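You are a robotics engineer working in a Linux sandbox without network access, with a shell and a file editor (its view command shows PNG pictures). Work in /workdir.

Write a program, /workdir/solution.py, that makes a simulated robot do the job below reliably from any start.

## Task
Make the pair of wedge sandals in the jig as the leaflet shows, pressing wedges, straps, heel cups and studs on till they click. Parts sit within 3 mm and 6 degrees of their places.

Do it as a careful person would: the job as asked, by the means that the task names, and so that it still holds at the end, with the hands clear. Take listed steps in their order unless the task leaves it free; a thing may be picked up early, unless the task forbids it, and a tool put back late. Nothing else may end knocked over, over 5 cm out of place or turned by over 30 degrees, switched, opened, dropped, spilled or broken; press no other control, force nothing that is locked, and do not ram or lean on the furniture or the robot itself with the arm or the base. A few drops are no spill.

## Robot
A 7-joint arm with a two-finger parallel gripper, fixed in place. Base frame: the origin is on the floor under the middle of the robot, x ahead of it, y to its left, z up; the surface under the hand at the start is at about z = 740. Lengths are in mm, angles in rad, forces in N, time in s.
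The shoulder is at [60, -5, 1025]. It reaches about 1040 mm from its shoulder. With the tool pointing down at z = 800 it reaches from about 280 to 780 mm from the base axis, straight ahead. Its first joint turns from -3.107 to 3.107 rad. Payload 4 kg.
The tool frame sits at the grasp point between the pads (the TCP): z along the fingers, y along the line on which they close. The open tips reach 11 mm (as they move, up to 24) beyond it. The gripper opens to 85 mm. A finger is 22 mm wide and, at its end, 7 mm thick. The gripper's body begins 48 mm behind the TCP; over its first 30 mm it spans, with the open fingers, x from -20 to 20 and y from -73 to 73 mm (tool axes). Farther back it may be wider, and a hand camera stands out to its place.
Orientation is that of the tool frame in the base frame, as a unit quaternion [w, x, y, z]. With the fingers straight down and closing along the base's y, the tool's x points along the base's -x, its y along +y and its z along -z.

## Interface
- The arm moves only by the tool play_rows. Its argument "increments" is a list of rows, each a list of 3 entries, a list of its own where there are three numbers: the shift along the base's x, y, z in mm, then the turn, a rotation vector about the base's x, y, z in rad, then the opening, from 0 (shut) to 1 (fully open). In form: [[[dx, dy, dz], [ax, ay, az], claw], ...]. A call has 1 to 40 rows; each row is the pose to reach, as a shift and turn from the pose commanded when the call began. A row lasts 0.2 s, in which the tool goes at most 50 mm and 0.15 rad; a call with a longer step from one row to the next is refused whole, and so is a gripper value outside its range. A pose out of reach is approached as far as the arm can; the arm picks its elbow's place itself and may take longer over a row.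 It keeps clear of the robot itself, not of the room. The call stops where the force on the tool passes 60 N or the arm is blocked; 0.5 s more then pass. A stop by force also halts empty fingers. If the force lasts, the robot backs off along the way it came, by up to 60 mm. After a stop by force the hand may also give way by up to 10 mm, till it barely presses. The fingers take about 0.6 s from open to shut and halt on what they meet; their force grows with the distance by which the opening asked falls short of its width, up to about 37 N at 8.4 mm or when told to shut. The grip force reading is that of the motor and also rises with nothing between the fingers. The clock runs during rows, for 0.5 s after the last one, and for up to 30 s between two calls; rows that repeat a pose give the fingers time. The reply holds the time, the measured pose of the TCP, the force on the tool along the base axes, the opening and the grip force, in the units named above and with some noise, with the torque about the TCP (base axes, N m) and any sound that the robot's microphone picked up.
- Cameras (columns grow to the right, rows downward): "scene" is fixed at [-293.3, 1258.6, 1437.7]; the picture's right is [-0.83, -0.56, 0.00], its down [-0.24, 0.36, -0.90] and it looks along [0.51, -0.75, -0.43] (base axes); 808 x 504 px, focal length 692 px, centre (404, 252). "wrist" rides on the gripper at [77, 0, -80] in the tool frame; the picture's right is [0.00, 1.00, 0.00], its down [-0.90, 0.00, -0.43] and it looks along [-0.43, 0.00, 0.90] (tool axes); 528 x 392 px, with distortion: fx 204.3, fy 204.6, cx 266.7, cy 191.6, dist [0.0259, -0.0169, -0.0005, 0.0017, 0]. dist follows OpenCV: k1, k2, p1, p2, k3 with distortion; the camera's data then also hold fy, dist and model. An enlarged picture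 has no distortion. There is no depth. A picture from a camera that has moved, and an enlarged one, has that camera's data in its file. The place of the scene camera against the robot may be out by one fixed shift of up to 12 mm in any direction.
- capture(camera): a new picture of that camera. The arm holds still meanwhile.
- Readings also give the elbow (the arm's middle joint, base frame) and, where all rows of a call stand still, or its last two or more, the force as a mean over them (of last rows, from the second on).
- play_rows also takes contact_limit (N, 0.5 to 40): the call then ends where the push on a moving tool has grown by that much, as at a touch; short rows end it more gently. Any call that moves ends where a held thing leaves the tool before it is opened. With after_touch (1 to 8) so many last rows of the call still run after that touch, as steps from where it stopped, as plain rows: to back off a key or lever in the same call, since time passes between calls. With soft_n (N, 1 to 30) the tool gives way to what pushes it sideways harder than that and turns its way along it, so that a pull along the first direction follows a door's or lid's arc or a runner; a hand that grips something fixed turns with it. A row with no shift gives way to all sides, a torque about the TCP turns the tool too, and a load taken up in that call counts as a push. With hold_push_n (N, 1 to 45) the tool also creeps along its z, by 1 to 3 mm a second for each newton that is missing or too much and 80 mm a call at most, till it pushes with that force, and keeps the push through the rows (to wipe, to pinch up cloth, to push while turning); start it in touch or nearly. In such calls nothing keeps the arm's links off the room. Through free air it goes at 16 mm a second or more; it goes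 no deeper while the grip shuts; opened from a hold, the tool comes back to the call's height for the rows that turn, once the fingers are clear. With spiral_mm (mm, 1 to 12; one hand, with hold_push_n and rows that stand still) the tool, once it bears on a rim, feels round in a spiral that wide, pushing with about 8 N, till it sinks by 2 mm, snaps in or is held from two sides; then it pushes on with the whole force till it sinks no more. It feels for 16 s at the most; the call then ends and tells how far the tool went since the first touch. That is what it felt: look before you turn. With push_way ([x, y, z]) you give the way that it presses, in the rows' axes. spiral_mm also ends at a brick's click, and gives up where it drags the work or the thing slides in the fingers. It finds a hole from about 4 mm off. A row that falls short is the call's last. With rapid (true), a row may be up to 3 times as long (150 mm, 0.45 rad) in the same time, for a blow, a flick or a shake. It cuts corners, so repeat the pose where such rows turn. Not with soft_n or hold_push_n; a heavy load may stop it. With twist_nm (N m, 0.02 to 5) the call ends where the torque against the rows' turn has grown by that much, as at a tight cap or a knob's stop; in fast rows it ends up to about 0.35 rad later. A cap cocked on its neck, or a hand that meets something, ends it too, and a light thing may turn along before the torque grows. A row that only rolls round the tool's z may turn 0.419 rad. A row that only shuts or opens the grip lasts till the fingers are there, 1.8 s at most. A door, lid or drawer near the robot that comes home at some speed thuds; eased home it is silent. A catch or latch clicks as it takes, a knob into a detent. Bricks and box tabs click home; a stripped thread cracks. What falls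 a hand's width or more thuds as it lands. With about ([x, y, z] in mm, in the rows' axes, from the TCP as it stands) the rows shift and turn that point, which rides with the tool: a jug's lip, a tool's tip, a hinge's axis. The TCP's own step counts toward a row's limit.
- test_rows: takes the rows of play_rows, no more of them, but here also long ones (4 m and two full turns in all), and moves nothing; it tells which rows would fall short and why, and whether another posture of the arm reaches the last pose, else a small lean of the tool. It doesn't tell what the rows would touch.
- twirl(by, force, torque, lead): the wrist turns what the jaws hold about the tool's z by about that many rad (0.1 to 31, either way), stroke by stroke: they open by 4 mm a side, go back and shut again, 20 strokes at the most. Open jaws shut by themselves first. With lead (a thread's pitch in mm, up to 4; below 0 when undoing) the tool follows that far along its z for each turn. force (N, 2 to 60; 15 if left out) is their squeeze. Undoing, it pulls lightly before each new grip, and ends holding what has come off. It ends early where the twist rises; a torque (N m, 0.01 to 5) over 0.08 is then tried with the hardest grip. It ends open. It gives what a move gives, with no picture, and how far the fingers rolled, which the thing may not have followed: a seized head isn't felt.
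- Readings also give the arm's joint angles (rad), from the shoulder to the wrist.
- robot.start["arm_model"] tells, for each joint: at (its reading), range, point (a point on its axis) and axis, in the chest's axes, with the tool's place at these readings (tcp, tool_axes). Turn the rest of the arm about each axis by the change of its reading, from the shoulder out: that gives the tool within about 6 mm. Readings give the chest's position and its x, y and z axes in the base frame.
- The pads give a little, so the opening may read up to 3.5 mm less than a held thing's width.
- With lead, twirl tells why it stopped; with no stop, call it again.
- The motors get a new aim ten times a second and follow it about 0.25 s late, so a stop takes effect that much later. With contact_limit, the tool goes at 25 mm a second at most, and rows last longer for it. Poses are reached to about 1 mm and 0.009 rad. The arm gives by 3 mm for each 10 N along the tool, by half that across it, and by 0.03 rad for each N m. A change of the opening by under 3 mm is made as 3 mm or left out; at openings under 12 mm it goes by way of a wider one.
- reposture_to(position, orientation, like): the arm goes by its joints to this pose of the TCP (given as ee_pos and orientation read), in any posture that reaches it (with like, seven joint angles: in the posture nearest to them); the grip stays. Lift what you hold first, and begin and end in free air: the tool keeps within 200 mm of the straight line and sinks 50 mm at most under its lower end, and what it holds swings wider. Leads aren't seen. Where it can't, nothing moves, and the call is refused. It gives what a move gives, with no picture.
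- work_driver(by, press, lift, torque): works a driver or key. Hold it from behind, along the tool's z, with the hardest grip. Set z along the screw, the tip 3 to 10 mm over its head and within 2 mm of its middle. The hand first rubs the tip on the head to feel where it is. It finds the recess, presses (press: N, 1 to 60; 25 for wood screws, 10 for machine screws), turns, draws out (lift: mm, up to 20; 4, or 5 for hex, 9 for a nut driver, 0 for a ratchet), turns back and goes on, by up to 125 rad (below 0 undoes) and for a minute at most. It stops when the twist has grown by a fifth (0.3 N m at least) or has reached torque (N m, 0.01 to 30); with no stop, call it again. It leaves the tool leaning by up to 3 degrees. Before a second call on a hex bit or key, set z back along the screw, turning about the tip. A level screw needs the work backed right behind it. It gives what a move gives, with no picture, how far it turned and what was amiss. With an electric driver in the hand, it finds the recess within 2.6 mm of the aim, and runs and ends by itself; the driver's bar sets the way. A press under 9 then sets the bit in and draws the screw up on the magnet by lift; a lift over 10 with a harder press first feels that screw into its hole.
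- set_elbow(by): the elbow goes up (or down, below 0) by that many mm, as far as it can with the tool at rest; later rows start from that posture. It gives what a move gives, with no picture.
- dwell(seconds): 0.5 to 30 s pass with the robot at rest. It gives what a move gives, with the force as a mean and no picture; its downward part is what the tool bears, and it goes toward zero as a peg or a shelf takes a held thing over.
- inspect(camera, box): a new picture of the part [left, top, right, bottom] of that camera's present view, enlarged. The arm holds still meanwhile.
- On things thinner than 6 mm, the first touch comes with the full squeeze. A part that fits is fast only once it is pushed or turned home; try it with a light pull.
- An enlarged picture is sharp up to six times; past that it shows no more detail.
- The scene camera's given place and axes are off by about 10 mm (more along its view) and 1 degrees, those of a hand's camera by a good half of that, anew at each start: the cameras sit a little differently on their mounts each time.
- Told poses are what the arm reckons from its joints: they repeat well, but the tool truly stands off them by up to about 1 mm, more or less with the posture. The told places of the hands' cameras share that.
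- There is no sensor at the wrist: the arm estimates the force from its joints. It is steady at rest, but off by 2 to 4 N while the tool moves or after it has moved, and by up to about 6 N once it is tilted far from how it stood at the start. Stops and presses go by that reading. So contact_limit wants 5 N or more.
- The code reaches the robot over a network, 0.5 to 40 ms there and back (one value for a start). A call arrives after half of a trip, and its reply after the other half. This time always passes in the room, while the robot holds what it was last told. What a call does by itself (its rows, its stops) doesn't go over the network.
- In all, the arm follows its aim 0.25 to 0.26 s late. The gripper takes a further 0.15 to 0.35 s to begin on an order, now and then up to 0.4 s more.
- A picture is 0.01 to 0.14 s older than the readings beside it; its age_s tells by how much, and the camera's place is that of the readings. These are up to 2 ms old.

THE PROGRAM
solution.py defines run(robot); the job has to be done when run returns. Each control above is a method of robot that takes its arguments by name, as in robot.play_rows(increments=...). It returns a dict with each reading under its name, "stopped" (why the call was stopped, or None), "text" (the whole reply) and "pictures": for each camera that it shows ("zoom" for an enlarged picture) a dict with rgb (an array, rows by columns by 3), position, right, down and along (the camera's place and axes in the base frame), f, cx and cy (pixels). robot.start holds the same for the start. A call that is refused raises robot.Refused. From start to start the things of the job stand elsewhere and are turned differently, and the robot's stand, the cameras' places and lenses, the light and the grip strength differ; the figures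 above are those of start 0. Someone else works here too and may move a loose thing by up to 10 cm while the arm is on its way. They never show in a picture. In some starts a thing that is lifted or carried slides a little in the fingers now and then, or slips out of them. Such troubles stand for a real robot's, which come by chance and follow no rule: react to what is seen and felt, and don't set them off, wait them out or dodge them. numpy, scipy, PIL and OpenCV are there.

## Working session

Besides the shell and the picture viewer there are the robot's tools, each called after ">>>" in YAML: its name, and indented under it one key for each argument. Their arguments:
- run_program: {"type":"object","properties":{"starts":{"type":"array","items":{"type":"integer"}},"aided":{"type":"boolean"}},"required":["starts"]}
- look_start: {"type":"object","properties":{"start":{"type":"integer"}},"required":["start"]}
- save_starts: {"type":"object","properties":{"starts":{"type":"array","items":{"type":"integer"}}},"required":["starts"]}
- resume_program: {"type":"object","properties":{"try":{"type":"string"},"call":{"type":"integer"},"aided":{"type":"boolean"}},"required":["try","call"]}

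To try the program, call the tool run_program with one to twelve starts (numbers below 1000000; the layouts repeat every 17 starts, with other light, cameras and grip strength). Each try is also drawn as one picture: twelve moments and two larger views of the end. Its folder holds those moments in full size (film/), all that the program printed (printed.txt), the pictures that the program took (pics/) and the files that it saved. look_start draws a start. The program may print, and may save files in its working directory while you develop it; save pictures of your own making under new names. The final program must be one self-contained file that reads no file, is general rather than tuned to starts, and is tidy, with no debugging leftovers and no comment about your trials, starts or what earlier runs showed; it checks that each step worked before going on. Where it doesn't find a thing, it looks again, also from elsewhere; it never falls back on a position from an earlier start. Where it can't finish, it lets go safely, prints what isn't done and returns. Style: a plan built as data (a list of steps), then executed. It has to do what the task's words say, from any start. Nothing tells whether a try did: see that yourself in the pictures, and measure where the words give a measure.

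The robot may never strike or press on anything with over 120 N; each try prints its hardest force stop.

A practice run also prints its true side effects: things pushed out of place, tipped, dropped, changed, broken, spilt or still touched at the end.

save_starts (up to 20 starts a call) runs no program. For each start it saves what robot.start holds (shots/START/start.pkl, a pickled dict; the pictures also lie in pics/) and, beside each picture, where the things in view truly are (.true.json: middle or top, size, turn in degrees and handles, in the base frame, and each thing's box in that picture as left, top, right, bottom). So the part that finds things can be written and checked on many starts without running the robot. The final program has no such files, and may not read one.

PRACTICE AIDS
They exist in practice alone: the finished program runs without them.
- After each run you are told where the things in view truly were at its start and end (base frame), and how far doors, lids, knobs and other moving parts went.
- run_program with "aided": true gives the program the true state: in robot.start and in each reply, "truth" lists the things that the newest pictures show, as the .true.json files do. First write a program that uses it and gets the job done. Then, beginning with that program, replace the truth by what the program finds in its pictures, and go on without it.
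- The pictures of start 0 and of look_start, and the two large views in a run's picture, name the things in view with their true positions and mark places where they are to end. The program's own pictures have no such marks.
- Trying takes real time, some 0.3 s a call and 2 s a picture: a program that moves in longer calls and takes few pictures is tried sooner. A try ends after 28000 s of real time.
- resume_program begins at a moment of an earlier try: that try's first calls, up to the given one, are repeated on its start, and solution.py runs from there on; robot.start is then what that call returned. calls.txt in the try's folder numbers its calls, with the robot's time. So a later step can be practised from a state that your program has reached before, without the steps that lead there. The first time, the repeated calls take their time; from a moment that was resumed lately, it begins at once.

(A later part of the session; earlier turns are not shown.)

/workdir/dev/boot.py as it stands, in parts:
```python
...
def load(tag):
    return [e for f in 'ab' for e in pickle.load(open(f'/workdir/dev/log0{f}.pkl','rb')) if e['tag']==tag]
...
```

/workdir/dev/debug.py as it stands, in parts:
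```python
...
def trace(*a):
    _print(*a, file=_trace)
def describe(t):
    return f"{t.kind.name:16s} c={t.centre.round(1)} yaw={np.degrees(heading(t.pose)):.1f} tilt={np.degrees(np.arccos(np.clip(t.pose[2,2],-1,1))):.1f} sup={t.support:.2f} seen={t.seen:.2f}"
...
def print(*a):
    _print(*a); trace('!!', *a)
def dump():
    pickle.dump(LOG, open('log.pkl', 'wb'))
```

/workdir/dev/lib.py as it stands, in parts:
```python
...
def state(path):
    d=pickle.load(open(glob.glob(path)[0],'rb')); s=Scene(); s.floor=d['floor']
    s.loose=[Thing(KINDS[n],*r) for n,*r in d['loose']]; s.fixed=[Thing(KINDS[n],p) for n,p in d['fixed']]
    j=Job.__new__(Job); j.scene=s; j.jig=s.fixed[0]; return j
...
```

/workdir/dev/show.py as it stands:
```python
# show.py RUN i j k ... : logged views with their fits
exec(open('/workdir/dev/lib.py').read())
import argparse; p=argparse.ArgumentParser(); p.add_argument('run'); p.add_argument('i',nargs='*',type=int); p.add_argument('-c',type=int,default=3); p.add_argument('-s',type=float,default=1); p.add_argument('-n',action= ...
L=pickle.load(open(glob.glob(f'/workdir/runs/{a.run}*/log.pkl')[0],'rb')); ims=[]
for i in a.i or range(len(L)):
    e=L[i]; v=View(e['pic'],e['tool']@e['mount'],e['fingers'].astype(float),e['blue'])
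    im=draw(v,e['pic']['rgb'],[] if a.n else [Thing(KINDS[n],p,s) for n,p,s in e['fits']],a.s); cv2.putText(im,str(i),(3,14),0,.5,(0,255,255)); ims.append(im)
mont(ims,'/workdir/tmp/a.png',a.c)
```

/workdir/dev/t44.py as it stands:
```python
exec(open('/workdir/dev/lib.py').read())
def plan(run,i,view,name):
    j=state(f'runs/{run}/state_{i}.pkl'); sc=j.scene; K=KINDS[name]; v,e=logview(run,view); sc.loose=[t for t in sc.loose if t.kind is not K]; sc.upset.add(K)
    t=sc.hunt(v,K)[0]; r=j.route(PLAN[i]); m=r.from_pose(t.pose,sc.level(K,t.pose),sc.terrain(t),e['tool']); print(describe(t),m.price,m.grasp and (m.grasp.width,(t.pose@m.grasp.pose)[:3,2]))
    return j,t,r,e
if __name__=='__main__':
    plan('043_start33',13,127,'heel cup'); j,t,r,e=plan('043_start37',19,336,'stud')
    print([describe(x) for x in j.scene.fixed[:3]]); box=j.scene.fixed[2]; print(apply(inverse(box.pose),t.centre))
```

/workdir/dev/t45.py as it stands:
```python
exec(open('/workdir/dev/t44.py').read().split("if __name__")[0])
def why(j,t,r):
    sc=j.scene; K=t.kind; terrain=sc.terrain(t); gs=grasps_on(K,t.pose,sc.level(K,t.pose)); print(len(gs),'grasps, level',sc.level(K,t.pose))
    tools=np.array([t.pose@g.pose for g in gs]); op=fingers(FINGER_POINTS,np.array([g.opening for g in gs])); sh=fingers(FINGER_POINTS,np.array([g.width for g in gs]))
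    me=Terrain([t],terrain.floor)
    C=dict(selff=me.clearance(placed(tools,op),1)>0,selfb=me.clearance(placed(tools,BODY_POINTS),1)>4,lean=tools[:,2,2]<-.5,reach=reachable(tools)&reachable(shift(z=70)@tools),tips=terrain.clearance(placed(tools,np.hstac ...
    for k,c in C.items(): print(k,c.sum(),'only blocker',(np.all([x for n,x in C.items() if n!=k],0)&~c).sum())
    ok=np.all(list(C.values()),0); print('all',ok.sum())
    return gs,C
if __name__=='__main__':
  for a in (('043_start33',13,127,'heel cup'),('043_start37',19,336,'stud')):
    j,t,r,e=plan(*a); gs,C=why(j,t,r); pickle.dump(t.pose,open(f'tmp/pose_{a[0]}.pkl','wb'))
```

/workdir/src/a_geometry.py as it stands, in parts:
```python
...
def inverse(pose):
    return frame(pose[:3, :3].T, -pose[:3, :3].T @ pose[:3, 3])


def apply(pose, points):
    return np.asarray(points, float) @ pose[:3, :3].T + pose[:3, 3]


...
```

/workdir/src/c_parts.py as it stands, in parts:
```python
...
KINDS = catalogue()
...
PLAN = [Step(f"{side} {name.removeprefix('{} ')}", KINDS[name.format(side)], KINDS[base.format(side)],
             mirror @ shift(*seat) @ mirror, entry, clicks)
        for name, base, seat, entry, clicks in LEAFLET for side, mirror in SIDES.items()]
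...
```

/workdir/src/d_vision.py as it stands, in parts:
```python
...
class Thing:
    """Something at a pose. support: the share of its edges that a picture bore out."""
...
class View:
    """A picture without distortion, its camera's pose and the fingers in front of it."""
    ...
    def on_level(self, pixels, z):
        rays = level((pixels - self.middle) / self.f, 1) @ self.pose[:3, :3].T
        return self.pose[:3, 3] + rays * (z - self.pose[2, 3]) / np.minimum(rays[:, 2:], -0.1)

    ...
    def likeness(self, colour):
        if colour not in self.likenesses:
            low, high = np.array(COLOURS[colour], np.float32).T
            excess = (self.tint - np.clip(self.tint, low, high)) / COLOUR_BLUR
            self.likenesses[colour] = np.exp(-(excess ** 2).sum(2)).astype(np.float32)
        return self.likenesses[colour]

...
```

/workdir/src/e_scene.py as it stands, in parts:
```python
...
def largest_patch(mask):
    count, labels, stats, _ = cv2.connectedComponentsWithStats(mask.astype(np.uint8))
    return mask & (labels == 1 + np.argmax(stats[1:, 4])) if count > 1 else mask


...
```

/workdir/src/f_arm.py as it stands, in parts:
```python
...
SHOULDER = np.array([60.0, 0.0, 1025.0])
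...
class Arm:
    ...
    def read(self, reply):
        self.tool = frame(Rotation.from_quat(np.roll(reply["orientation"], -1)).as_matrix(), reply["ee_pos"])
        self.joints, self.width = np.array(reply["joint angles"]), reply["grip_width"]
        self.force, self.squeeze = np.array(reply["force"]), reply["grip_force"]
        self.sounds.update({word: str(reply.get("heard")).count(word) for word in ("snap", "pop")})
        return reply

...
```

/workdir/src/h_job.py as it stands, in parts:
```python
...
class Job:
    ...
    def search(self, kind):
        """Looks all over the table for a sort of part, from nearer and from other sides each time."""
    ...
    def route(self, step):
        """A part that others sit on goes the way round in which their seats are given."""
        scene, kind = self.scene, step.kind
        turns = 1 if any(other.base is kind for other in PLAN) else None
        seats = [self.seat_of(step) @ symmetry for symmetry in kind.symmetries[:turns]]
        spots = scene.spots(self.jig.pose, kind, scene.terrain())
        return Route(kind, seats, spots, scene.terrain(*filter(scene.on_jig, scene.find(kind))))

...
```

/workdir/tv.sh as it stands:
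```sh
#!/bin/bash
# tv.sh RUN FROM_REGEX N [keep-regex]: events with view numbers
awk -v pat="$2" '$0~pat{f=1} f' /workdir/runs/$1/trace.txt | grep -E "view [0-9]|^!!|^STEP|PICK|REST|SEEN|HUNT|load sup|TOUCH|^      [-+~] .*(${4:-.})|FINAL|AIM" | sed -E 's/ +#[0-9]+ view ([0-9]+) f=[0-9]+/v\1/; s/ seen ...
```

>>> run_program:
  starts: [39,40,41,42,43,44,45,46]

```text
start 39: the program ran to its end; ended at 1132 s after 603 calls; force stops 0; side effects: none; picture: runs/044_start39/film.png
truly, at the start (base frame, mm): left outsole middle [245.0, 442.0, 752.0], turned -41.0 degrees; left midsole middle [160.0, 525.0, 744.0], turned -50.0 degrees; large flower middle [443.0, 533.0, 743.0], turned -45.0 degrees; small flower middle [438.0, 617.0, 743.0], turned -74.0 degrees; right outsole middle [532.0, 174.0, 752.0], turned -41.0 degrees; right midsole middle [607.0, 100.0, 744.0], turned -45.0 degrees; large flower middle [606.0, 388.0, 743.0], turned -59.0 degrees; small flower middle [561.0, 525.0, 743.0], turned -40.0 degrees; left cork wedge middle [95.0, 612.0, 758.0], turned -45.0 degrees; left toe strap middle [177.0, 842.0, 751.0], turned -30.0 degrees; narrow strap middle [-7.0, 660.0, 749.0], turned 95.0 degrees; instep strap middle [312.0, 792.0, 750.0], turned -27.0 degrees; heel cup middle [494.0, 483.0, 761.0], turned -45.0 degrees; flower stud middle [611.0, 540.0, 746.0], turned -31.0 degrees; right cork wedge middle [722.0, -16.0, 758.0], turned 174.0 degrees; right toe strap middle [764.0, 323.0, 751.0], turned -152.0 degrees
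truly, at the end (base frame, mm): left outsole middle [354.0, 365.0, 762.0], turned -45.0 degrees; left midsole middle [354.0, 365.0, 762.0], turned -45.0 degrees; large flower middle [441.0, 536.0, 743.0], turned -43.0 degrees; small flower middle [438.0, 617.0, 743.0], turned -74.0 degrees; right outsole middle [436.0, 283.0, 762.0], turned -45.0 degrees; right midsole middle [436.0, 284.0, 762.0], turned -45.0 degrees; large flower middle [606.0, 388.0, 743.0], turned -59.0 degrees; small flower middle [561.0, 525.0, 743.0], turned -40.0 degrees; left cork wedge middle [354.0, 365.0, 785.0], turned -45.0 degrees; left toe strap middle [399.0, 409.0, 808.0], turned -45.0 degrees; narrow strap middle [360.0, 377.0, 805.0], turned 135.0 degrees; instep strap middle [327.0, 344.0, 815.0], turned -45.0 degrees; heel cup middle [370.0, 214.0, 814.0], turned -45.0 degrees; flower stud middle [611.0, 540.0, 746.0], turned -31.0 degrees; right cork wedge middle [436.0, 283.0, 785.0], turned -45.0 degrees; right toe strap middle [480.0, 328.0, 808.0], turned -45.0 degrees
left outsole: INJECTED: the held thing left the tool
right midsole: INJECTED: the held thing left the tool
right midsole: the part has moved
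right wedge: INJECTED: the held thing left the tool
right toe strap: INJECTED: the held thing left the tool
right instep strap: INJECTED: the held thing left the tool
left heel cup: INJECTED: the held thing left the tool

start 40: the program ran to its end; ended at 1491 s after 682 calls; force stops 0; side effects: sandal instep l on the floor; picture: runs/044_start40/film.png
truly, at the start (base frame, mm): left outsole middle [185.0, 531.0, 752.0], turned -38.0 degrees; left midsole middle [77.0, 607.0, 744.0], turned -51.0 degrees; large flower middle [334.0, 723.0, 743.0], turned 41.0 degrees; small flower middle [487.0, 577.0, 743.0], turned 12.0 degrees; right outsole middle [462.0, 245.0, 752.0], turned -45.0 degrees; right midsole middle [524.0, 150.0, 744.0], turned -42.0 degrees; large flower middle [718.0, 378.0, 743.0], turned -98.0 degrees; small flower middle [614.0, 477.0, 743.0], turned -138.0 degrees; left cork wedge middle [0.0, 714.0, 758.0], turned 126.0 degrees; left toe strap middle [313.0, 869.0, 751.0], turned -140.0 degrees; narrow strap middle [370.0, 797.0, 749.0], turned -120.0 degrees; instep strap middle [559.0, 517.0, 750.0], turned -30.0 degrees; heel cup middle [394.0, 563.0, 761.0], turned 22.0 degrees; flower stud middle [429.0, 656.0, 746.0], turned -121.0 degrees; right cork wedge middle [612.0, 95.0, 758.0], turned -45.0 degrees; right toe strap middle [741.0, 362.0, 757.0], turned -139.0 degrees
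truly, at the end (base frame, mm): left outsole middle [282.0, 436.0, 762.0], turned -44.0 degrees; left midsole middle [282.0, 437.0, 762.0], turned -44.0 degrees; large flower middle [334.0, 723.0, 743.0], turned 41.0 degrees; right outsole middle [365.0, 354.0, 762.0], turned -45.0 degrees; right midsole middle [366.0, 354.0, 762.0], turned -46.0 degrees; large flower middle [720.0, 378.0, 743.0], turned -98.0 degrees; small flower middle [614.0, 477.0, 743.0], turned -138.0 degrees; left cork wedge middle [282.0, 436.0, 785.0], turned -44.0 degrees; left toe strap middle [327.0, 481.0, 808.0], turned -44.0 degrees; narrow strap middle [378.0, 360.0, 805.0], turned 134.0 degrees; heel cup middle [394.0, 563.0, 761.0], turned 22.0 degrees; flower stud middle [429.0, 656.0, 746.0], turned -121.0 degrees; right cork wedge middle [365.0, 354.0, 785.0], turned -46.0 degrees; right toe strap middle [410.0, 399.0, 808.0], turned -46.0 degrees; narrow strap middle [288.0, 449.0, 805.0], turned -44.0 degrees; instep strap middle [255.0, 415.0, 815.0], turned 136.0 degrees
left outsole: INJECTED: the held thing left the tool
right midsole: INJECTED: the held thing left the tool
left wedge: stopped in row 7: the held thing left the tool; the commanded pose is now the measured one
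right wedge: INJECTED: the held thing left the tool
left toe strap: INJECTED: the held thing left the tool
right narrow strap: INJECTED: the held thing left the tool
left instep strap: INJECTED: the held thing left the tool
right instep strap: INJECTED: the held thing left the tool
^^^
  File "solution.py", line 1772, in search
    raise Missing(f"no {kind.name} is to be found")
<run_path>.Missing: no instep strap is to be found

start 41: the program ran to its end; ended at 1117 s after 566 calls; force stops 0; side effects: none; picture: runs/044_start41/film.png
truly, at the start (base frame, mm): left outsole middle [452.0, 281.0, 752.0], turned -88.0 degrees; left midsole middle [446.0, 402.0, 744.0], turned -95.0 degrees; large flower middle [741.0, 206.0, 743.0], turned 123.0 degrees; small flower middle [762.0, 300.0, 743.0], turned 156.0 degrees; right outsole middle [446.0, -92.0, 752.0], turned -98.0 degrees; right midsole middle [450.0, -209.0, 744.0], turned -90.0 degrees; large flower middle [640.0, -9.0, 743.0], turned -92.0 degrees; small flower middle [745.0, -33.0, 743.0], turned 74.0 degrees; left cork wedge middle [450.0, 515.0, 758.0], turned -90.0 degrees; left toe strap middle [798.0, 468.0, 751.0], turned -81.0 degrees; narrow strap middle [705.0, 392.0, 749.0], turned 100.0 degrees; instep strap middle [377.0, 639.0, 750.0], turned -115.0 degrees; heel cup middle [641.0, 141.0, 761.0], turned -110.0 degrees; flower stud middle [707.0, 334.0, 746.0], turned -89.0 degrees; right cork wedge middle [442.0, -309.0, 758.0], turned -90.0 degrees; right toe strap middle [726.0, -257.0, 751.0], turned 145.0 degrees
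truly, at the end (base frame, mm): left outsole middle [459.0, 157.0, 762.0], turned -90.0 degrees; left midsole middle [459.0, 157.0, 762.0], turned -89.0 degrees; large flower middle [741.0, 206.0, 743.0], turned 123.0 degrees; small flower middle [762.0, 300.0, 743.0], turned 156.0 degrees; right outsole middle [459.0, 43.0, 762.0], turned -90.0 degrees; right midsole middle [459.0, 43.0, 762.0], turned -90.0 degrees; large flower middle [640.0, -9.0, 743.0], turned -92.0 degrees; small flower middle [745.0, -33.0, 743.0], turned 74.0 degrees; left cork wedge middle [459.0, 157.0, 785.0], turned -89.0 degrees; left toe strap middle [522.0, 157.0, 808.0], turned -89.0 degrees; narrow strap middle [472.0, 39.0, 805.0], turned 90.0 degrees; instep strap middle [425.0, 39.0, 815.0], turned 90.0 degrees; heel cup middle [363.0, 158.0, 814.0], turned -90.0 degrees; flower stud middle [707.0, 334.0, 746.0], turned -89.0 degrees; right cork wedge middle [459.0, 43.0, 785.0], turned -90.0 degrees; right toe strap middle [522.0, 44.0, 808.0], turned -90.0 degrees
left outsole: INJECTED: the held thing left the tool
right midsole: INJECTED: the held thing left the tool
right wedge: INJECTED: the held thing left the tool
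right toe strap: INJECTED: the held thing left the tool
right instep strap: INJECTED: the held thing left the tool
left heel cup: INJECTED: the held thing left the tool

start 42: the program ran to its end; ended at 2060 s after 986 calls; force stops 0; side effects: none; picture: runs/044_start42/film.png
truly, at the start (base frame, mm): left outsole middle [430.0, 298.0, 752.0], turned 87.0 degrees; left midsole middle [433.0, 412.0, 744.0], turned -95.0 degrees; large flower middle [660.0, 169.0, 743.0], turned -76.0 degrees; small flower middle [751.0, 360.0, 743.0], turned 55.0 degrees; right outsole middle [425.0, -91.0, 752.0], turned -86.0 degrees; right midsole middle [455.0, -213.0, 744.0], turned -87.0 degrees; large flower middle [640.0, -13.0, 743.0], turned -90.0 degrees; small flower middle [752.0, -27.0, 743.0], turned -108.0 degrees; left cork wedge middle [454.0, 572.0, 758.0], turned -64.0 degrees; left toe strap middle [672.0, 410.0, 753.0], turned 62.0 degrees; narrow strap middle [741.0, 203.0, 749.0], turned 81.0 degrees; instep strap middle [635.0, 147.0, 754.0], turned 16.0 degrees; heel cup middle [731.0, 91.0, 761.0], turned -27.0 degrees; flower stud middle [678.0, 299.0, 746.0], turned -118.0 degrees; right cork wedge middle [455.0, -384.0, 758.0], turned 125.0 degrees; right toe strap middle [674.0, -171.0, 751.0], turned -98.0 degrees
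truly, at the end (base frame, mm): left outsole middle [459.0, 158.0, 762.0], turned -91.0 degrees; left midsole middle [459.0, 158.0, 762.0], turned -91.0 degrees; large flower middle [655.0, 169.0, 743.0], turned -72.0 degrees; small flower middle [751.0, 360.0, 743.0], turned 55.0 degrees; right outsole middle [458.0, 43.0, 762.0], turned -89.0 degrees; right midsole middle [458.0, 43.0, 762.0], turned -89.0 degrees; large flower middle [640.0, -13.0, 743.0], turned -90.0 degrees; small flower middle [752.0, -27.0, 743.0], turned -108.0 degrees; left cork wedge middle [459.0, 158.0, 785.0], turned -91.0 degrees; left toe strap middle [522.0, 156.0, 808.0], turned -91.0 degrees; narrow strap middle [471.0, 38.0, 805.0], turned -89.0 degrees; instep strap middle [424.0, 38.0, 815.0], turned -89.0 degrees; heel cup middle [363.0, 162.0, 814.0], turned -91.0 degrees; flower stud middle [678.0, 299.0, 746.0], turned -118.0 degrees; right cork wedge middle [458.0, 43.0, 785.0], turned -89.0 degrees; right toe strap middle [521.0, 45.0, 808.0], turned -89.0 degrees
left outsole: INJECTED: the held thing left the tool
right midsole: INJECTED: the held thing left the tool
right wedge: INJECTED: the held thing left the tool
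right wedge: the part does not go in
left toe strap: INJECTED: the held thing left the tool
right narrow strap: INJECTED: the held thing left the tool
left instep strap: INJECTED: the held thing left the tool
right instep strap: stopped in row 15: the held thing left the tool; the commanded pose is now the measured one
right instep strap: INJECTED: the held thing left the tool
left heel cup: INJECTED: the held thing left the tool
right heel cup: the heel cup can't be taken
right heel cup: the heel cup can't be taken
right heel cup: the heel cup can't be taken
right heel cup: the heel cup can't be taken
right heel cup: the heel cup can't be taken
right heel cup: the heel cup can't be taken
right heel cup: the heel cup can't be taken
right heel cup: the heel cup can't be taken

  File "solution.py", line 2071, in do
    raise Trouble(f"the {step.title} would not go on")
<run_path>.Trouble: the right heel cup would not go on

start 43: the program ran to its end; ended at 1643 s after 737 calls; force stops 0; side effects: sandal instep l on the floor; picture: runs/044_start43/film.png
truly, at the start (base frame, mm): left outsole middle [427.0, 285.0, 752.0], turned -81.0 degrees; left midsole middle [441.0, 414.0, 744.0], turned -91.0 degrees; large flower middle [702.0, 520.0, 743.0], turned 180.0 degrees; small flower middle [737.0, 16.0, 743.0], turned 82.0 degrees; right outsole middle [429.0, -85.0, 752.0], turned -94.0 degrees; right midsole middle [441.0, -211.0, 744.0], turned -89.0 degrees; large flower middle [640.0, -13.0, 743.0], turned -90.0 degrees; small flower middle [657.0, 140.0, 743.0], turned 62.0 degrees; left cork wedge middle [427.0, 600.0, 758.0], turned -40.0 degrees; left toe strap middle [623.0, 614.0, 753.0], turned 130.0 degrees; narrow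 strap middle [682.0, 224.0, 749.0], turned 123.0 degrees; instep strap middle [821.0, 393.0, 750.0], turned -120.0 degrees; heel cup middle [715.0, -174.0, 761.0], turned 43.0 degrees; flower stud middle [693.0, 286.0, 746.0], turned -55.0 degrees; right cork wedge middle [425.0, -396.0, 758.0], turned -11.0 degrees; right toe strap middle [552.0, -405.0, 751.0], turned -99.0 degrees
truly, at the end (base frame, mm): left outsole middle [459.0, 158.0, 762.0], turned -90.0 degrees; left midsole middle [459.0, 158.0, 762.0], turned -90.0 degrees; large flower middle [702.0, 520.0, 743.0], turned 180.0 degrees; small flower middle [737.0, 16.0, 743.0], turned 82.0 degrees; right outsole middle [459.0, 42.0, 762.0], turned -91.0 degrees; right midsole middle [459.0, 43.0, 762.0], turned -90.0 degrees; large flower middle [640.0, -13.0, 743.0], turned -90.0 degrees; small flower middle [657.0, 140.0, 743.0], turned 62.0 degrees; left cork wedge middle [459.0, 158.0, 785.0], turned -90.0 degrees; left toe strap middle [522.0, 157.0, 808.0], turned 90.0 degrees; narrow strap middle [472.0, 38.0, 805.0], turned 90.0 degrees; heel cup middle [715.0, -174.0, 761.0], turned 43.0 degrees; flower stud middle [693.0, 286.0, 746.0], turned -55.0 degrees; right cork wedge middle [459.0, 42.0, 785.0], turned -90.0 degrees; right toe strap middle [522.0, 43.0, 808.0], turned -90.0 degrees; narrow strap middle [472.0, 163.0, 805.0], turned -90.0 degrees
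left outsole: INJECTED: the held thing left the tool
left outsole: the part does not go in
left outsole: the part has moved
right midsole: INJECTED: the held thing left the tool
right wedge: INJECTED: the held thing left the tool
left toe strap: the arm fell short
left toe strap: INJECTED: the held thing left the tool
right toe strap: stopped in row 13: the held thing left the tool; the commanded pose is now the measured one
right narrow strap: INJECTED: the held thing left the tool
left instep strap: INJECTED: the held thing left the tool
right instep strap: INJECTED: the held thing left the tool
^^^
  File "solution.py", line 1772, in search
    raise Missing(f"no {kind.name} is to be found")
<run_path>.Missing: no instep strap is to be found

start 44: the program ran to its end; ended at 1532 s after 728 calls; force stops 0; side effects: sandal instep l on the floor; picture: runs/044_start44/film.png
truly, at the start (base frame, mm): left outsole middle [391.0, 281.0, 752.0], turned -91.0 degrees; left midsole middle [393.0, 407.0, 744.0], turned -83.0 degrees; large flower middle [672.0, -53.0, 743.0], turned -44.0 degrees; small flower middle [684.0, 196.0, 743.0], turned 170.0 degrees; right outsole middle [400.0, -103.0, 752.0], turned -90.0 degrees; right midsole middle [400.0, -209.0, 744.0], turned -90.0 degrees; large flower middle [589.0, 142.0, 743.0], turned 100.0 degrees; small flower middle [705.0, -170.0, 743.0], turned 180.0 degrees; left cork wedge middle [338.0, 610.0, 758.0], turned 16.0 degrees; left toe strap middle [513.0, 579.0, 755.0], turned -63.0 degrees; narrow strap middle [660.0, 477.0, 749.0], turned -95.0 degrees; instep strap middle [585.0, 362.0, 755.0], turned -159.0 degrees; heel cup middle [707.0, 392.0, 761.0], turned 71.0 degrees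; flower stud middle [608.0, 230.0, 746.0], turned -72.0 degrees; right cork wedge middle [409.0, -387.0, 758.0], turned 158.0 degrees; right toe strap middle [571.0, -115.0, 760.0], turned 82.0 degrees
truly, at the end (base frame, mm): left outsole middle [409.0, 159.0, 762.0], turned -90.0 degrees; left midsole middle [409.0, 159.0, 762.0], turned -90.0 degrees; large flower middle [672.0, -53.0, 743.0], turned -44.0 degrees; right outsole middle [409.0, 43.0, 762.0], turned -90.0 degrees; right midsole middle [408.0, 43.0, 762.0], turned -90.0 degrees; small flower middle [705.0, -170.0, 743.0], turned 180.0 degrees; left cork wedge middle [409.0, 159.0, 785.0], turned -90.0 degrees; left toe strap middle [472.0, 158.0, 808.0], turned -90.0 degrees; narrow strap middle [422.0, 163.0, 805.0], turned -90.0 degrees; instep strap middle [-123.0, 237.0, 10.0], turned -58.0 degrees; heel cup middle [707.0, 392.0, 761.0], turned 71.0 degrees; right cork wedge middle [409.0, 43.0, 785.0], turned -90.0 degrees; instep strap middle [375.0, 163.0, 815.0], turned -90.0 degrees; heel cup middle [671.0, 117.0, 761.0], turned 156.0 degrees; flower stud middle [785.0, -172.0, 746.0], turned 146.0 degrees; strap holder middle [564.0, 421.0, 747.0], turned -91.0 degrees
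left outsole: INJECTED: the held thing left the tool
left outsole: the fingers met something
left outsole: the fingers met something
left outsole: the grip missed
left outsole: stopped in row 9: the held thing left the tool; the commanded pose is now the measured one
right midsole: INJECTED: the held thing left the tool
right wedge: INJECTED: the held thing left the tool
left toe strap: INJECTED: the held thing left the tool
left narrow strap: INJECTED: the held thing left the tool
right narrow strap: INJECTED: the held thing left the tool
left instep strap: INJECTED: the held thing left the tool
^^^
  File "solution.py", line 1772, in search
    raise Missing(f"no {kind.name} is to be found")
<run_path>.Missing: no instep strap is to be found

start 45: the program ran to its end; ended at 1542 s after 715 calls; force stops 0; side effects: sandal instep r on the floor; picture: runs/044_start45/film.png
truly, at the start (base frame, mm): left outsole middle [461.0, 242.0, 752.0], turned -95.0 degrees; left midsole middle [461.0, 384.0, 744.0], turned -87.0 degrees; large flower middle [652.0, 138.0, 743.0], turned 135.0 degrees; small flower middle [699.0, 55.0, 743.0], turned 88.0 degrees; right outsole middle [461.0, -154.0, 752.0], turned -89.0 degrees; right midsole middle [447.0, -258.0, 744.0], turned -93.0 degrees; large flower middle [735.0, -29.0, 743.0], turned 57.0 degrees; small flower middle [649.0, -42.0, 743.0], turned -5.0 degrees; left cork wedge middle [437.0, 529.0, 758.0], turned -71.0 degrees; left toe strap middle [684.0, 324.0, 751.0], turned -104.0 degrees; narrow strap middle [632.0, 590.0, 749.0], turned 22.0 degrees; instep strap middle [723.0, 148.0, 780.0], turned 93.0 degrees; heel cup middle [747.0, -142.0, 761.0], turned -55.0 degrees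; flower stud middle [744.0, 420.0, 746.0], turned -178.0 degrees; right cork wedge middle [450.0, -365.0, 758.0], turned -90.0 degrees; right toe strap middle [512.0, -510.0, 751.0], turned -93.0 degrees
truly, at the end (base frame, mm): left outsole middle [459.0, 107.0, 762.0], turned -90.0 degrees; left midsole middle [458.0, 107.0, 762.0], turned -90.0 degrees; large flower middle [652.0, 137.0, 743.0], turned 135.0 degrees; small flower middle [699.0, 55.0, 743.0], turned 88.0 degrees; right outsole middle [459.0, -9.0, 762.0], turned -90.0 degrees; right midsole middle [459.0, -9.0, 762.0], turned -90.0 degrees; large flower middle [735.0, -29.0, 743.0], turned 57.0 degrees; small flower middle [649.0, -42.0, 743.0], turned -5.0 degrees; left cork wedge middle [459.0, 107.0, 785.0], turned -90.0 degrees; left toe strap middle [522.0, 106.0, 808.0], turned -90.0 degrees; narrow strap middle [472.0, -14.0, 805.0], turned 89.0 degrees; instep strap middle [425.0, 112.0, 815.0], turned 90.0 degrees; heel cup middle [747.0, -142.0, 761.0], turned -55.0 degrees; flower stud middle [744.0, 420.0, 746.0], turned -178.0 degrees; right cork wedge middle [459.0, -9.0, 785.0], turned -91.0 degrees; right toe strap middle [522.0, -9.0, 808.0], turned -91.0 degrees
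left outsole: INJECTED: the held thing left the tool
right midsole: INJECTED: the held thing left the tool
right wedge: the part has moved
right wedge: INJECTED: the held thing left the tool
left toe strap: INJECTED: the held thing left the tool
right narrow strap: INJECTED: the held thing left the tool
left instep strap: INJECTED: the held thing left the tool
right instep strap: INJECTED: the held thing left the tool
^^^
  File "solution.py", line 1772, in search
    raise Missing(f"no {kind.name} is to be found")
<run_path>.Missing: no instep strap is to be found

start 46: the program ran to its end; ended at 1533 s after 756 calls; force stops 0; side effects: sandal instep r on the floor; picture: runs/044_start46/film.png
truly, at the start (base frame, mm): left outsole middle [444.0, 205.0, 752.0], turned -90.0 degrees; left midsole middle [457.0, 312.0, 744.0], turned -94.0 degrees; large flower middle [706.0, 114.0, 743.0], turned -137.0 degrees; small flower middle [735.0, -10.0, 743.0], turned -80.0 degrees; right outsole middle [436.0, -191.0, 752.0], turned -92.0 degrees; right midsole middle [464.0, -309.0, 744.0], turned -86.0 degrees; large flower middle [640.0, -113.0, 743.0], turned -90.0 degrees; small flower middle [753.0, -80.0, 744.0], turned -100.0 degrees; left cork wedge middle [424.0, 468.0, 758.0], turned -116.0 degrees; left toe strap middle [738.0, 484.0, 751.0], turned 123.0 degrees; narrow strap middle [822.0, 303.0, 749.0], turned -24.0 degrees; instep strap middle [601.0, 387.0, 755.0], turned 22.0 degrees; heel cup middle [740.0, 212.0, 761.0], turned 36.0 degrees; flower stud middle [643.0, 41.0, 746.0], turned 6.0 degrees; right cork wedge middle [457.0, -464.0, 758.0], turned 72.0 degrees; right toe strap middle [719.0, -214.0, 751.0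], turned 160.0 degrees
truly, at the end (base frame, mm): left outsole middle [459.0, 58.0, 762.0], turned -91.0 degrees; left midsole middle [458.0, 58.0, 762.0], turned -91.0 degrees; large flower middle [706.0, 114.0, 743.0], turned -137.0 degrees; small flower middle [735.0, -10.0, 743.0], turned -80.0 degrees; right outsole middle [458.0, -58.0, 762.0], turned -89.0 degrees; right midsole middle [457.0, -58.0, 762.0], turned -89.0 degrees; large flower middle [640.0, -113.0, 743.0], turned -90.0 degrees; small flower middle [751.0, -82.0, 743.0], turned -101.0 degrees; left cork wedge middle [459.0, 58.0, 785.0], turned -91.0 degrees; left toe strap middle [522.0, 56.0, 808.0], turned 89.0 degrees; narrow strap middle [471.0, -62.0, 805.0], turned -88.0 degrees; instep strap middle [425.0, 63.0, 815.0], turned 89.0 degrees; heel cup middle [740.0, 212.0, 761.0], turned 36.0 degrees; flower stud middle [643.0, 41.0, 746.0], turned 6.0 degrees; right cork wedge middle [458.0, -58.0, 785.0], turned -88.0 degrees; right toe strap middle [521.0, -55.0, 808.0], turned -88.0 degrees
left outsole: INJECTED: the held thing left the tool
right midsole: INJECTED: the held thing left the tool
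right wedge: INJECTED: the held thing left the tool
right wedge: stopped in row 4: the held thing left the tool; the commanded pose is now the measured one
left toe strap: stopped in row 21: the held thing left the tool; the commanded pose is now the measured one
left toe strap: INJECTED: the held thing left the tool
left toe strap: stopped in row 5: the held thing left the tool; the commanded pose is now the measured one
right narrow strap: INJECTED: the held thing left the tool
left instep strap: INJECTED: the held thing left the tool
right instep strap: stopped in row 21: the held thing left the tool; the commanded pose is now the measured one
right instep strap: INJECTED: the held thing left the tool
^^^
  File "solution.py", line 1772, in search
    raise Missing(f"no {kind.name} is to be found")
<run_path>.Missing: no instep strap is to be found
```

```bash
cd /workdir; cat > dev/t47.py <<'E'
# where drops happen, in the jig frame
exec(open('/workdir/dev/lib.py').read()); import re
for run in sorted(sum((glob.glob(f'runs/{a}*') for a in sys.argv[1:]),[])):
    jig=state(run+'/state_0.pkl').jig.pose; L=open(run+'/trace.txt').read().split('\n')
    num=lambda s: np.array([float(x) for x in re.findall(r'-?\d+\.?\d*',s)])
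    for i,l in enumerate(L):
        if l.startswith('!!') and 'left the tool' in l and 'strap' in l:
            prev=[x for x in L[:i] if ' p=[' in x][-2:]; p0,p1=[apply(inverse(jig),num(re.search(r' p=\[(.*?)\]',x)[1])) for x in prev]
            k=next((n for n,x in enumerate(L[i:]) if 'PICK' in x or x.startswith('STEP')),None); nxt=L[i+k] if k else ''
            c=apply(inverse(jig),num(re.search(r'c=\[(.*?)\]',nxt)[1])).round() if 'PICK' in nxt else None
            found=any(' + ' in x and l[3:].split(':')[0].split()[-2] in x for x in L[i:i+(k or 0)])
            print(run[5:],l[3:].split(':')[0],'INJ' if 'INJ' in l else 'nat',p0.round(),'->',p1.round(),'then',c if found else 'LOST', 'thud' if any('thud' in x for x in L[i-1:i+3]) else '')
E
python3 dev/t47.py 044 | grep -E "instep|narrow"
```

```text
044_start39 right instep strap INJ [173. 205.  50.] -> [-125.  145.   77.] then [-114.  183.    3.] 
044_start40 right narrow strap INJ [-269.    1.   51.] -> [-47.  37. 142.] then [-288.   78.   19.] 
044_start40 left instep strap INJ [544. -28.  40.] -> [449.  -4.  71.] then [500. -25.  -1.] 
044_start40 right instep strap INJ [492.  -6.  37.] -> [ 488. -147.  104.] then LOST thud
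044_start41 right instep strap INJ [-539.  -79.   39.] -> [-338.    3.   72.] then [-394.    9.   -1.] 
044_start42 right narrow strap INJ [-290.    2.   35.] -> [-164.   37.   92.] then [-213.   64.   -2.] 
044_start42 left instep strap INJ [193. 220.  41.] -> [351. 143.  72.] then [301. 194.   4.] 
044_start42 right instep strap nat [-19. 195.  50.] -> [-266.   32.   75.] then [-261.   46.   -1.] 
044_start42 right instep strap INJ [-254.   49.   37.] -> [-333.   76.  102.] then [-143.  130.    6.] 
044_start43 right narrow strap INJ [-120.  217.   38.] -> [257. 187.  71.] then [196. 205.   5.] 
044_start43 left instep strap INJ [420. 189.  42.] -> [475.  77.  73.] then [447. 134.   1.] 
044_start43 right instep strap INJ [-317.  -22.   38.] -> [-353. -131.  103.] then LOST thud
044_start44 left narrow strap INJ [-329.    1.   51.] -> [-125.   28.  108.] then [-186.   26.   19.] 
044_start44 right narrow strap INJ [440. 210.  40.] -> [507.  72.  68.] then [466. 144.   1.] thud
044_start44 left instep strap INJ [-335.   -3.   38.] -> [-383. -101.  101.] then LOST thud
044_start45 right narrow strap INJ [-352.   -1.   51.] -> [-72.  57. 143.] then [-336.   45.   -2.] 
044_start45 left instep strap INJ [-99. 264.  70.] -> [-88. 109. 157.] then [-119.  237.    2.] thud
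044_start45 right instep strap INJ [-354.   -7.   36.] -> [-349. -123.  106.] then LOST thud
044_start46 right narrow strap INJ [390.   1.  52.] -> [175.  39. 112.] then [229.  43.  19.] thud
044_start46 left instep strap INJ [-380.  146.   42.] -> [-259.    4.  100.] then [-289.   -7.   -1.] 
044_start46 right instep strap nat [ 71. 269.  43.] -> [-330.   80.   72.] then [-296.  107.    1.] 
044_start46 right instep strap INJ [-301.  101.   40.] -> [-437. -116.  107.] then LOST thud
```

```bash
cd /workdir && python3 dev/t47.py 042 043 037 036 034 | grep nat
```

```text
034_start10 right narrow strap nat [510. -22.  51.] -> [146.  50. 121.] then LOST 
034_start11 left toe strap nat [-302.  250.   46.] -> [-205.  271.  114.] then [-283.  294.    2.] 
034_start11 left toe strap nat [-316.  305.   47.] -> [335. -29.  77.] then [370.  79.   1.] 
034_start11 right narrow strap nat [-391.  -61.   51.] -> [-206.   33.  102.] then [-174.   96.   19.] 
034_start12 right narrow strap nat [-328.  341.   16.] -> [-327.  342.   39.] then [-306.  362.   -2.] 
034_start12 left instep strap nat [429. -40.  67.] -> [196.  42. 129.] then [ 72. 272.   2.] 
034_start14 right instep strap nat [510. -41.  68.] -> [363.  26. 123.] then [598. 129.  -1.] 
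034_start16 left toe strap nat [-329.  -59.   48.] -> [-329.  -58.   74.] then [-331.  -55.   22.] 
036_start11 right instep strap nat [-392.  -61.   69.] -> [-83.  21. 164.] then [-174.   47.   29.] 
036_start22 left instep strap nat [-369.  -40.   68.] -> [-83. -27. 154.] then [144. 190.   5.] 
036_start22 left instep strap nat [136. 177.  47.] -> [-360.  -24.   72.] then [-293.   47.   -0.] thud
036_start30 right narrow strap nat [360. 235.  32.] -> [397. -28.  33.] then [401. -32.  -1.] thud
037_start17 left toe strap nat [-331.  -60.   73.] -> [-273.  -16.  105.] then [-177.  -20.    1.] 
037_start19 right toe strap nat [469. -40.  49.] -> [469. -40.  74.] then [455. -44.  22.] 
037_start19 right instep strap nat [467. -33.  38.] -> [459. -41.  88.] then [475. -39.  -1.] 
037_start21 left instep strap nat [490. -61.  69.] -> [329.  29. 119.] then LOST 
037_start21 left instep strap nat [-388.  -61.   69.] -> [-259.  -16.  125.] then [-258.   70.   -1.] 
037_start23 left instep strap nat [350. -22.  69.] -> [117.  18. 152.] then [ 79. 253.  -1.] thud
037_start24 right toe strap nat [350. 235.  46.] -> [321.  -9.  76.] then [343. 123.   5.] 
042_start18 left toe strap nat [-494.  124.   21.] -> [-494.  124.   45.] then [-501.  149.    1.] 
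042_start18 left toe strap nat [-485.  123.   46.] -> [-311.  -62.   77.] then [-325.   -5.    1.] 
042_start18 right toe strap nat [508. -39.  73.] -> [338.  56. 106.] then [384.  41.  22.] 
042_start21 left toe strap nat [-439.  189.   48.] -> [-398.   11.   77.] then [-468.   62.    1.] 
042_start21 right instep strap nat [-390.  -60.   69.] -> [-147.   23.  139.] then [-219. -113.   16.] 
042_start25 right toe strap nat [-329.  -27.   38.] -> [-221.  -38.   86.] then [-213.  -33.    1.] thud
042_start25 left instep strap nat [194. 225.  42.] -> [509. -38.  70.] then [516. -51.  -1.] 
042_start28 left toe strap nat [-257.  213.   46.] -> [-382.  -67.   76.] then [-321.   16.    0.] 
042_start28 right narrow strap nat [-389.  -60.   11.] -> [-389.  -60.   36.] then [-403.  -74.   -2.] 
042_start29 left narrow strap nat [429. -40.  52.] -> [424. -36.  83.] then [428. -64.  19.] 
042_start29 left narrow strap nat [428. -64.  51.] -> [ 97.  53. 140.] then [ 57. 176.  -2.] 
043_start33 right toe strap nat [-47. 229.  79.] -> [-347.  -46.   77.] then [-323.   51.    0.] 
043_start34 right toe strap nat [503. -47.  40.] -> [490. -91.  87.] then [549. -85.   1.] thud
043_start34 left narrow strap nat [471. -20.  12.] -> [471. -20.  37.] then [456.  -8.  -1.] 
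043_start37 left toe strap nat [-448.  268.   40.] -> [-397.  221.   86.] then [-399.  251.    1.] 
043_start38 left toe strap nat [-392.  -61.   74.] -> [-240.   30.  105.] then [-269.   27.   22.] 
```

```bash
cd /workdir && cat > dev/t48.py <<'E'
exec(open('/workdir/dev/lib.py').read())
for run in sorted(glob.glob('runs/04[34]_start*'))+['runs/036_start30']:
    j=state(run+'/state_0.pkl'); n=pickle.load(open(run+'/state_0.pkl','rb'))['n']; P=[]
    for e in [e for e in pickle.load(open(run+'/log.pkl','rb')) if e['n']<=n][-10:]:
        v=View(e['pic'],e['tool']@e['mount'],e['fingers'].astype(float),e['blue'])
        m=cv2.erode(((v.likeness('table')>0.8)&v.open).astype(np.uint8),np.ones((7,7)))>0; m=largest_patch(m)
        P.append(apply(inverse(j.jig.pose),v.on_level(np.argwhere(m)[::7,::-1],j.scene.floor)))
    P=np.vstack(P); print(run[5:],np.percentile(P[:,:2],[0.02,99.98],axis=0).T.ravel().round(), 'base in jig',apply(inverse(j.jig.pose),SHOULDER).round()[:2])
E
python3 dev/t48.py; ./tv.sh 044_start42 "STEP 12" 24 heel
```

```text
043_start31 [-645.  646. -164.  496.] base in jig [  50. -348.]
043_start32 [-646.  647. -164.  496.] base in jig [  49. -349.]
043_start33 [-645.  646. -163.  509.] base in jig [ 149. -348.]
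043_start34 [-646.  646. -165.  518.] base in jig [  52. -398.]
043_start35 [-642.  644. -164.  528.] base in jig [ 100. -397.]
043_start36 [-645.  645. -165.  498.] base in jig [   3. -348.]
043_start37 [-646.  645. -163.  522.] base in jig [ 150. -398.]
043_start38 [-645.  645. -163.  512.] base in jig [  51. -397.]
044_start39 [-644.  646. -164.  511.] base in jig [  -8. -466.]
044_start40 [-643.  644. -164.  527.] base in jig [  92. -464.]
044_start41 [-644.  646. -164.  505.] base in jig [  99. -399.]
044_start42 [-644.  645. -163.  525.] base in jig [  99. -398.]
044_start43 [-644.  645. -164.  513.] base in jig [ 101. -397.]
044_start44 [-645.  646. -164.  510.] base in jig [ 100. -349.]
044_start45 [-645.  643. -164.  504.] base in jig [  52. -397.]
044_start46 [-644.  645. -164.  498.] base in jig [  -0. -398.]
036_start30 [-645.  645. -164.  518.] base in jig [  -9. -415.]
STEP 12 left heel cup call=721 t=1378 cpu=334
v182  + heel cup c=[641 53.9 760] yaw=-87.5 tilt=0.0 sup=0.81
 - heel cup c=[641 53.8 760] yaw=-87.2 tilt=0.1 sup=0.78
v183  PICK heel cup c=[641 53.9 760] yaw=-87.5 tilt=0.0 sup=0.81 w=55.6 lean=0
v184 !! left heel cup: INJECTED: the held thing left the tool
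v185  + heel cup c=[463 93.6 767] yaw=-166 tilt=79.7 sup=0.87
v186 v187 v188  PICK heel cup c=[731 90.5 760] yaw=-26.4 tilt=0.0 sup=0.83 w=55.6 lean=0
v189 v190  load sup=0.73 moved [-1.2 -0.13 0.77] [-0.1 0.5 -0.7]
v191  load sup=0.75 moved [ 0.57 -0.01 -0.68] [ 0. -0.2 0.6]
 AIMED
v192  SEEN [0.16 0.73 1.05] [-0.75 0.12 0.49] mis=1.6 sup=0.77
v193  SEEN [0.72 0.49 0.27] [-0.72 -0.48 -0.29] mis=1.0 sup=0.80
STEP 13 right heel cup call=767 t=1457 cpu=346
v194  ~ 10.0 heel cup c=[461 92.9 772] yaw=-168 tilt=91.1 sup=0.61
v195 v196  + heel cup c=[467 95.6 768] yaw=-167 tilt=90.0 sup=0.82
v197 v198 v199  ~ 3.1 heel cup c=[469. 95.9 769] yaw=-168 tilt=89.4 sup=0.87
v200  ~ 3.2 heel cup c=[468 95.8 768] yaw=-168 tilt=90.0 sup=0.82
v201  ~ 3.3 heel cup c=[468 95.9 770] yaw=-167 tilt=90.4 sup=0.81
v202  ~ 3.3 heel cup c=[468 95.4 768] yaw=-168 tilt=90.0 sup=0.82
v203 v204 v205 !! right heel cup: the heel cup can't be taken
v206  ~ 4.0 heel cup c=[468 95.1 769] yaw=-168 tilt=88.3 sup=0.85
v207 v208  + heel cup c=[479 98.5 768] yaw=-167 tilt=90.0 sup=0.57
 ~ 3.4 heel cup c=[467 95.2 768] yaw=-167 tilt=90.0 sup=0.82
v209  ~ 4.3 heel cup c=[469 96.4 770] yaw=-167 tilt=89.9 sup=0.86
```

```bash
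cd /workdir && python3 dev/show.py 044_start42 185 186 194 196 199 201 -c 3; cat > dev/t49.py <<'E'
exec(open('/workdir/dev/t45.py').read().split("if __name__")[0])
j=state('runs/044_start42/state_13.pkl'); sc=j.scene; K=KINDS['heel cup']; e=pickle.load(open('runs/044_start42/log.pkl','rb'))[199]
t=[Thing(K,p,s) for n,p,s in e['fits'] if n=='heel cup'][0]; sc.loose=[x for x in sc.loose if x.kind is not K]+[t]; print(describe(t),t.pose); r=j.route(PLAN[13]); gs,C=why(j,t,r)
pickle.dump(t.pose,open('tmp/pose_044_start42.pkl','wb'))
E
python3 dev/t49.py
```

```text
Traceback (most recent call last):
  File "/workdir/dev/t49.py", line 1, in <module>
    exec(open('/workdir/dev/t45.py').read().split("if __name__")[0])
    ~~~~^^^^^^^^^^^^^^^^^^^^^^^^^^^^^^^^^^^^^^^^^^^^^^^^^^^^^^^^^^^^
  File "<string>", line 1
    exec(open('/workdir/dev/t44.py').read().split("
                                                  ^
SyntaxError: unterminated string literal (detected at line 1)
```

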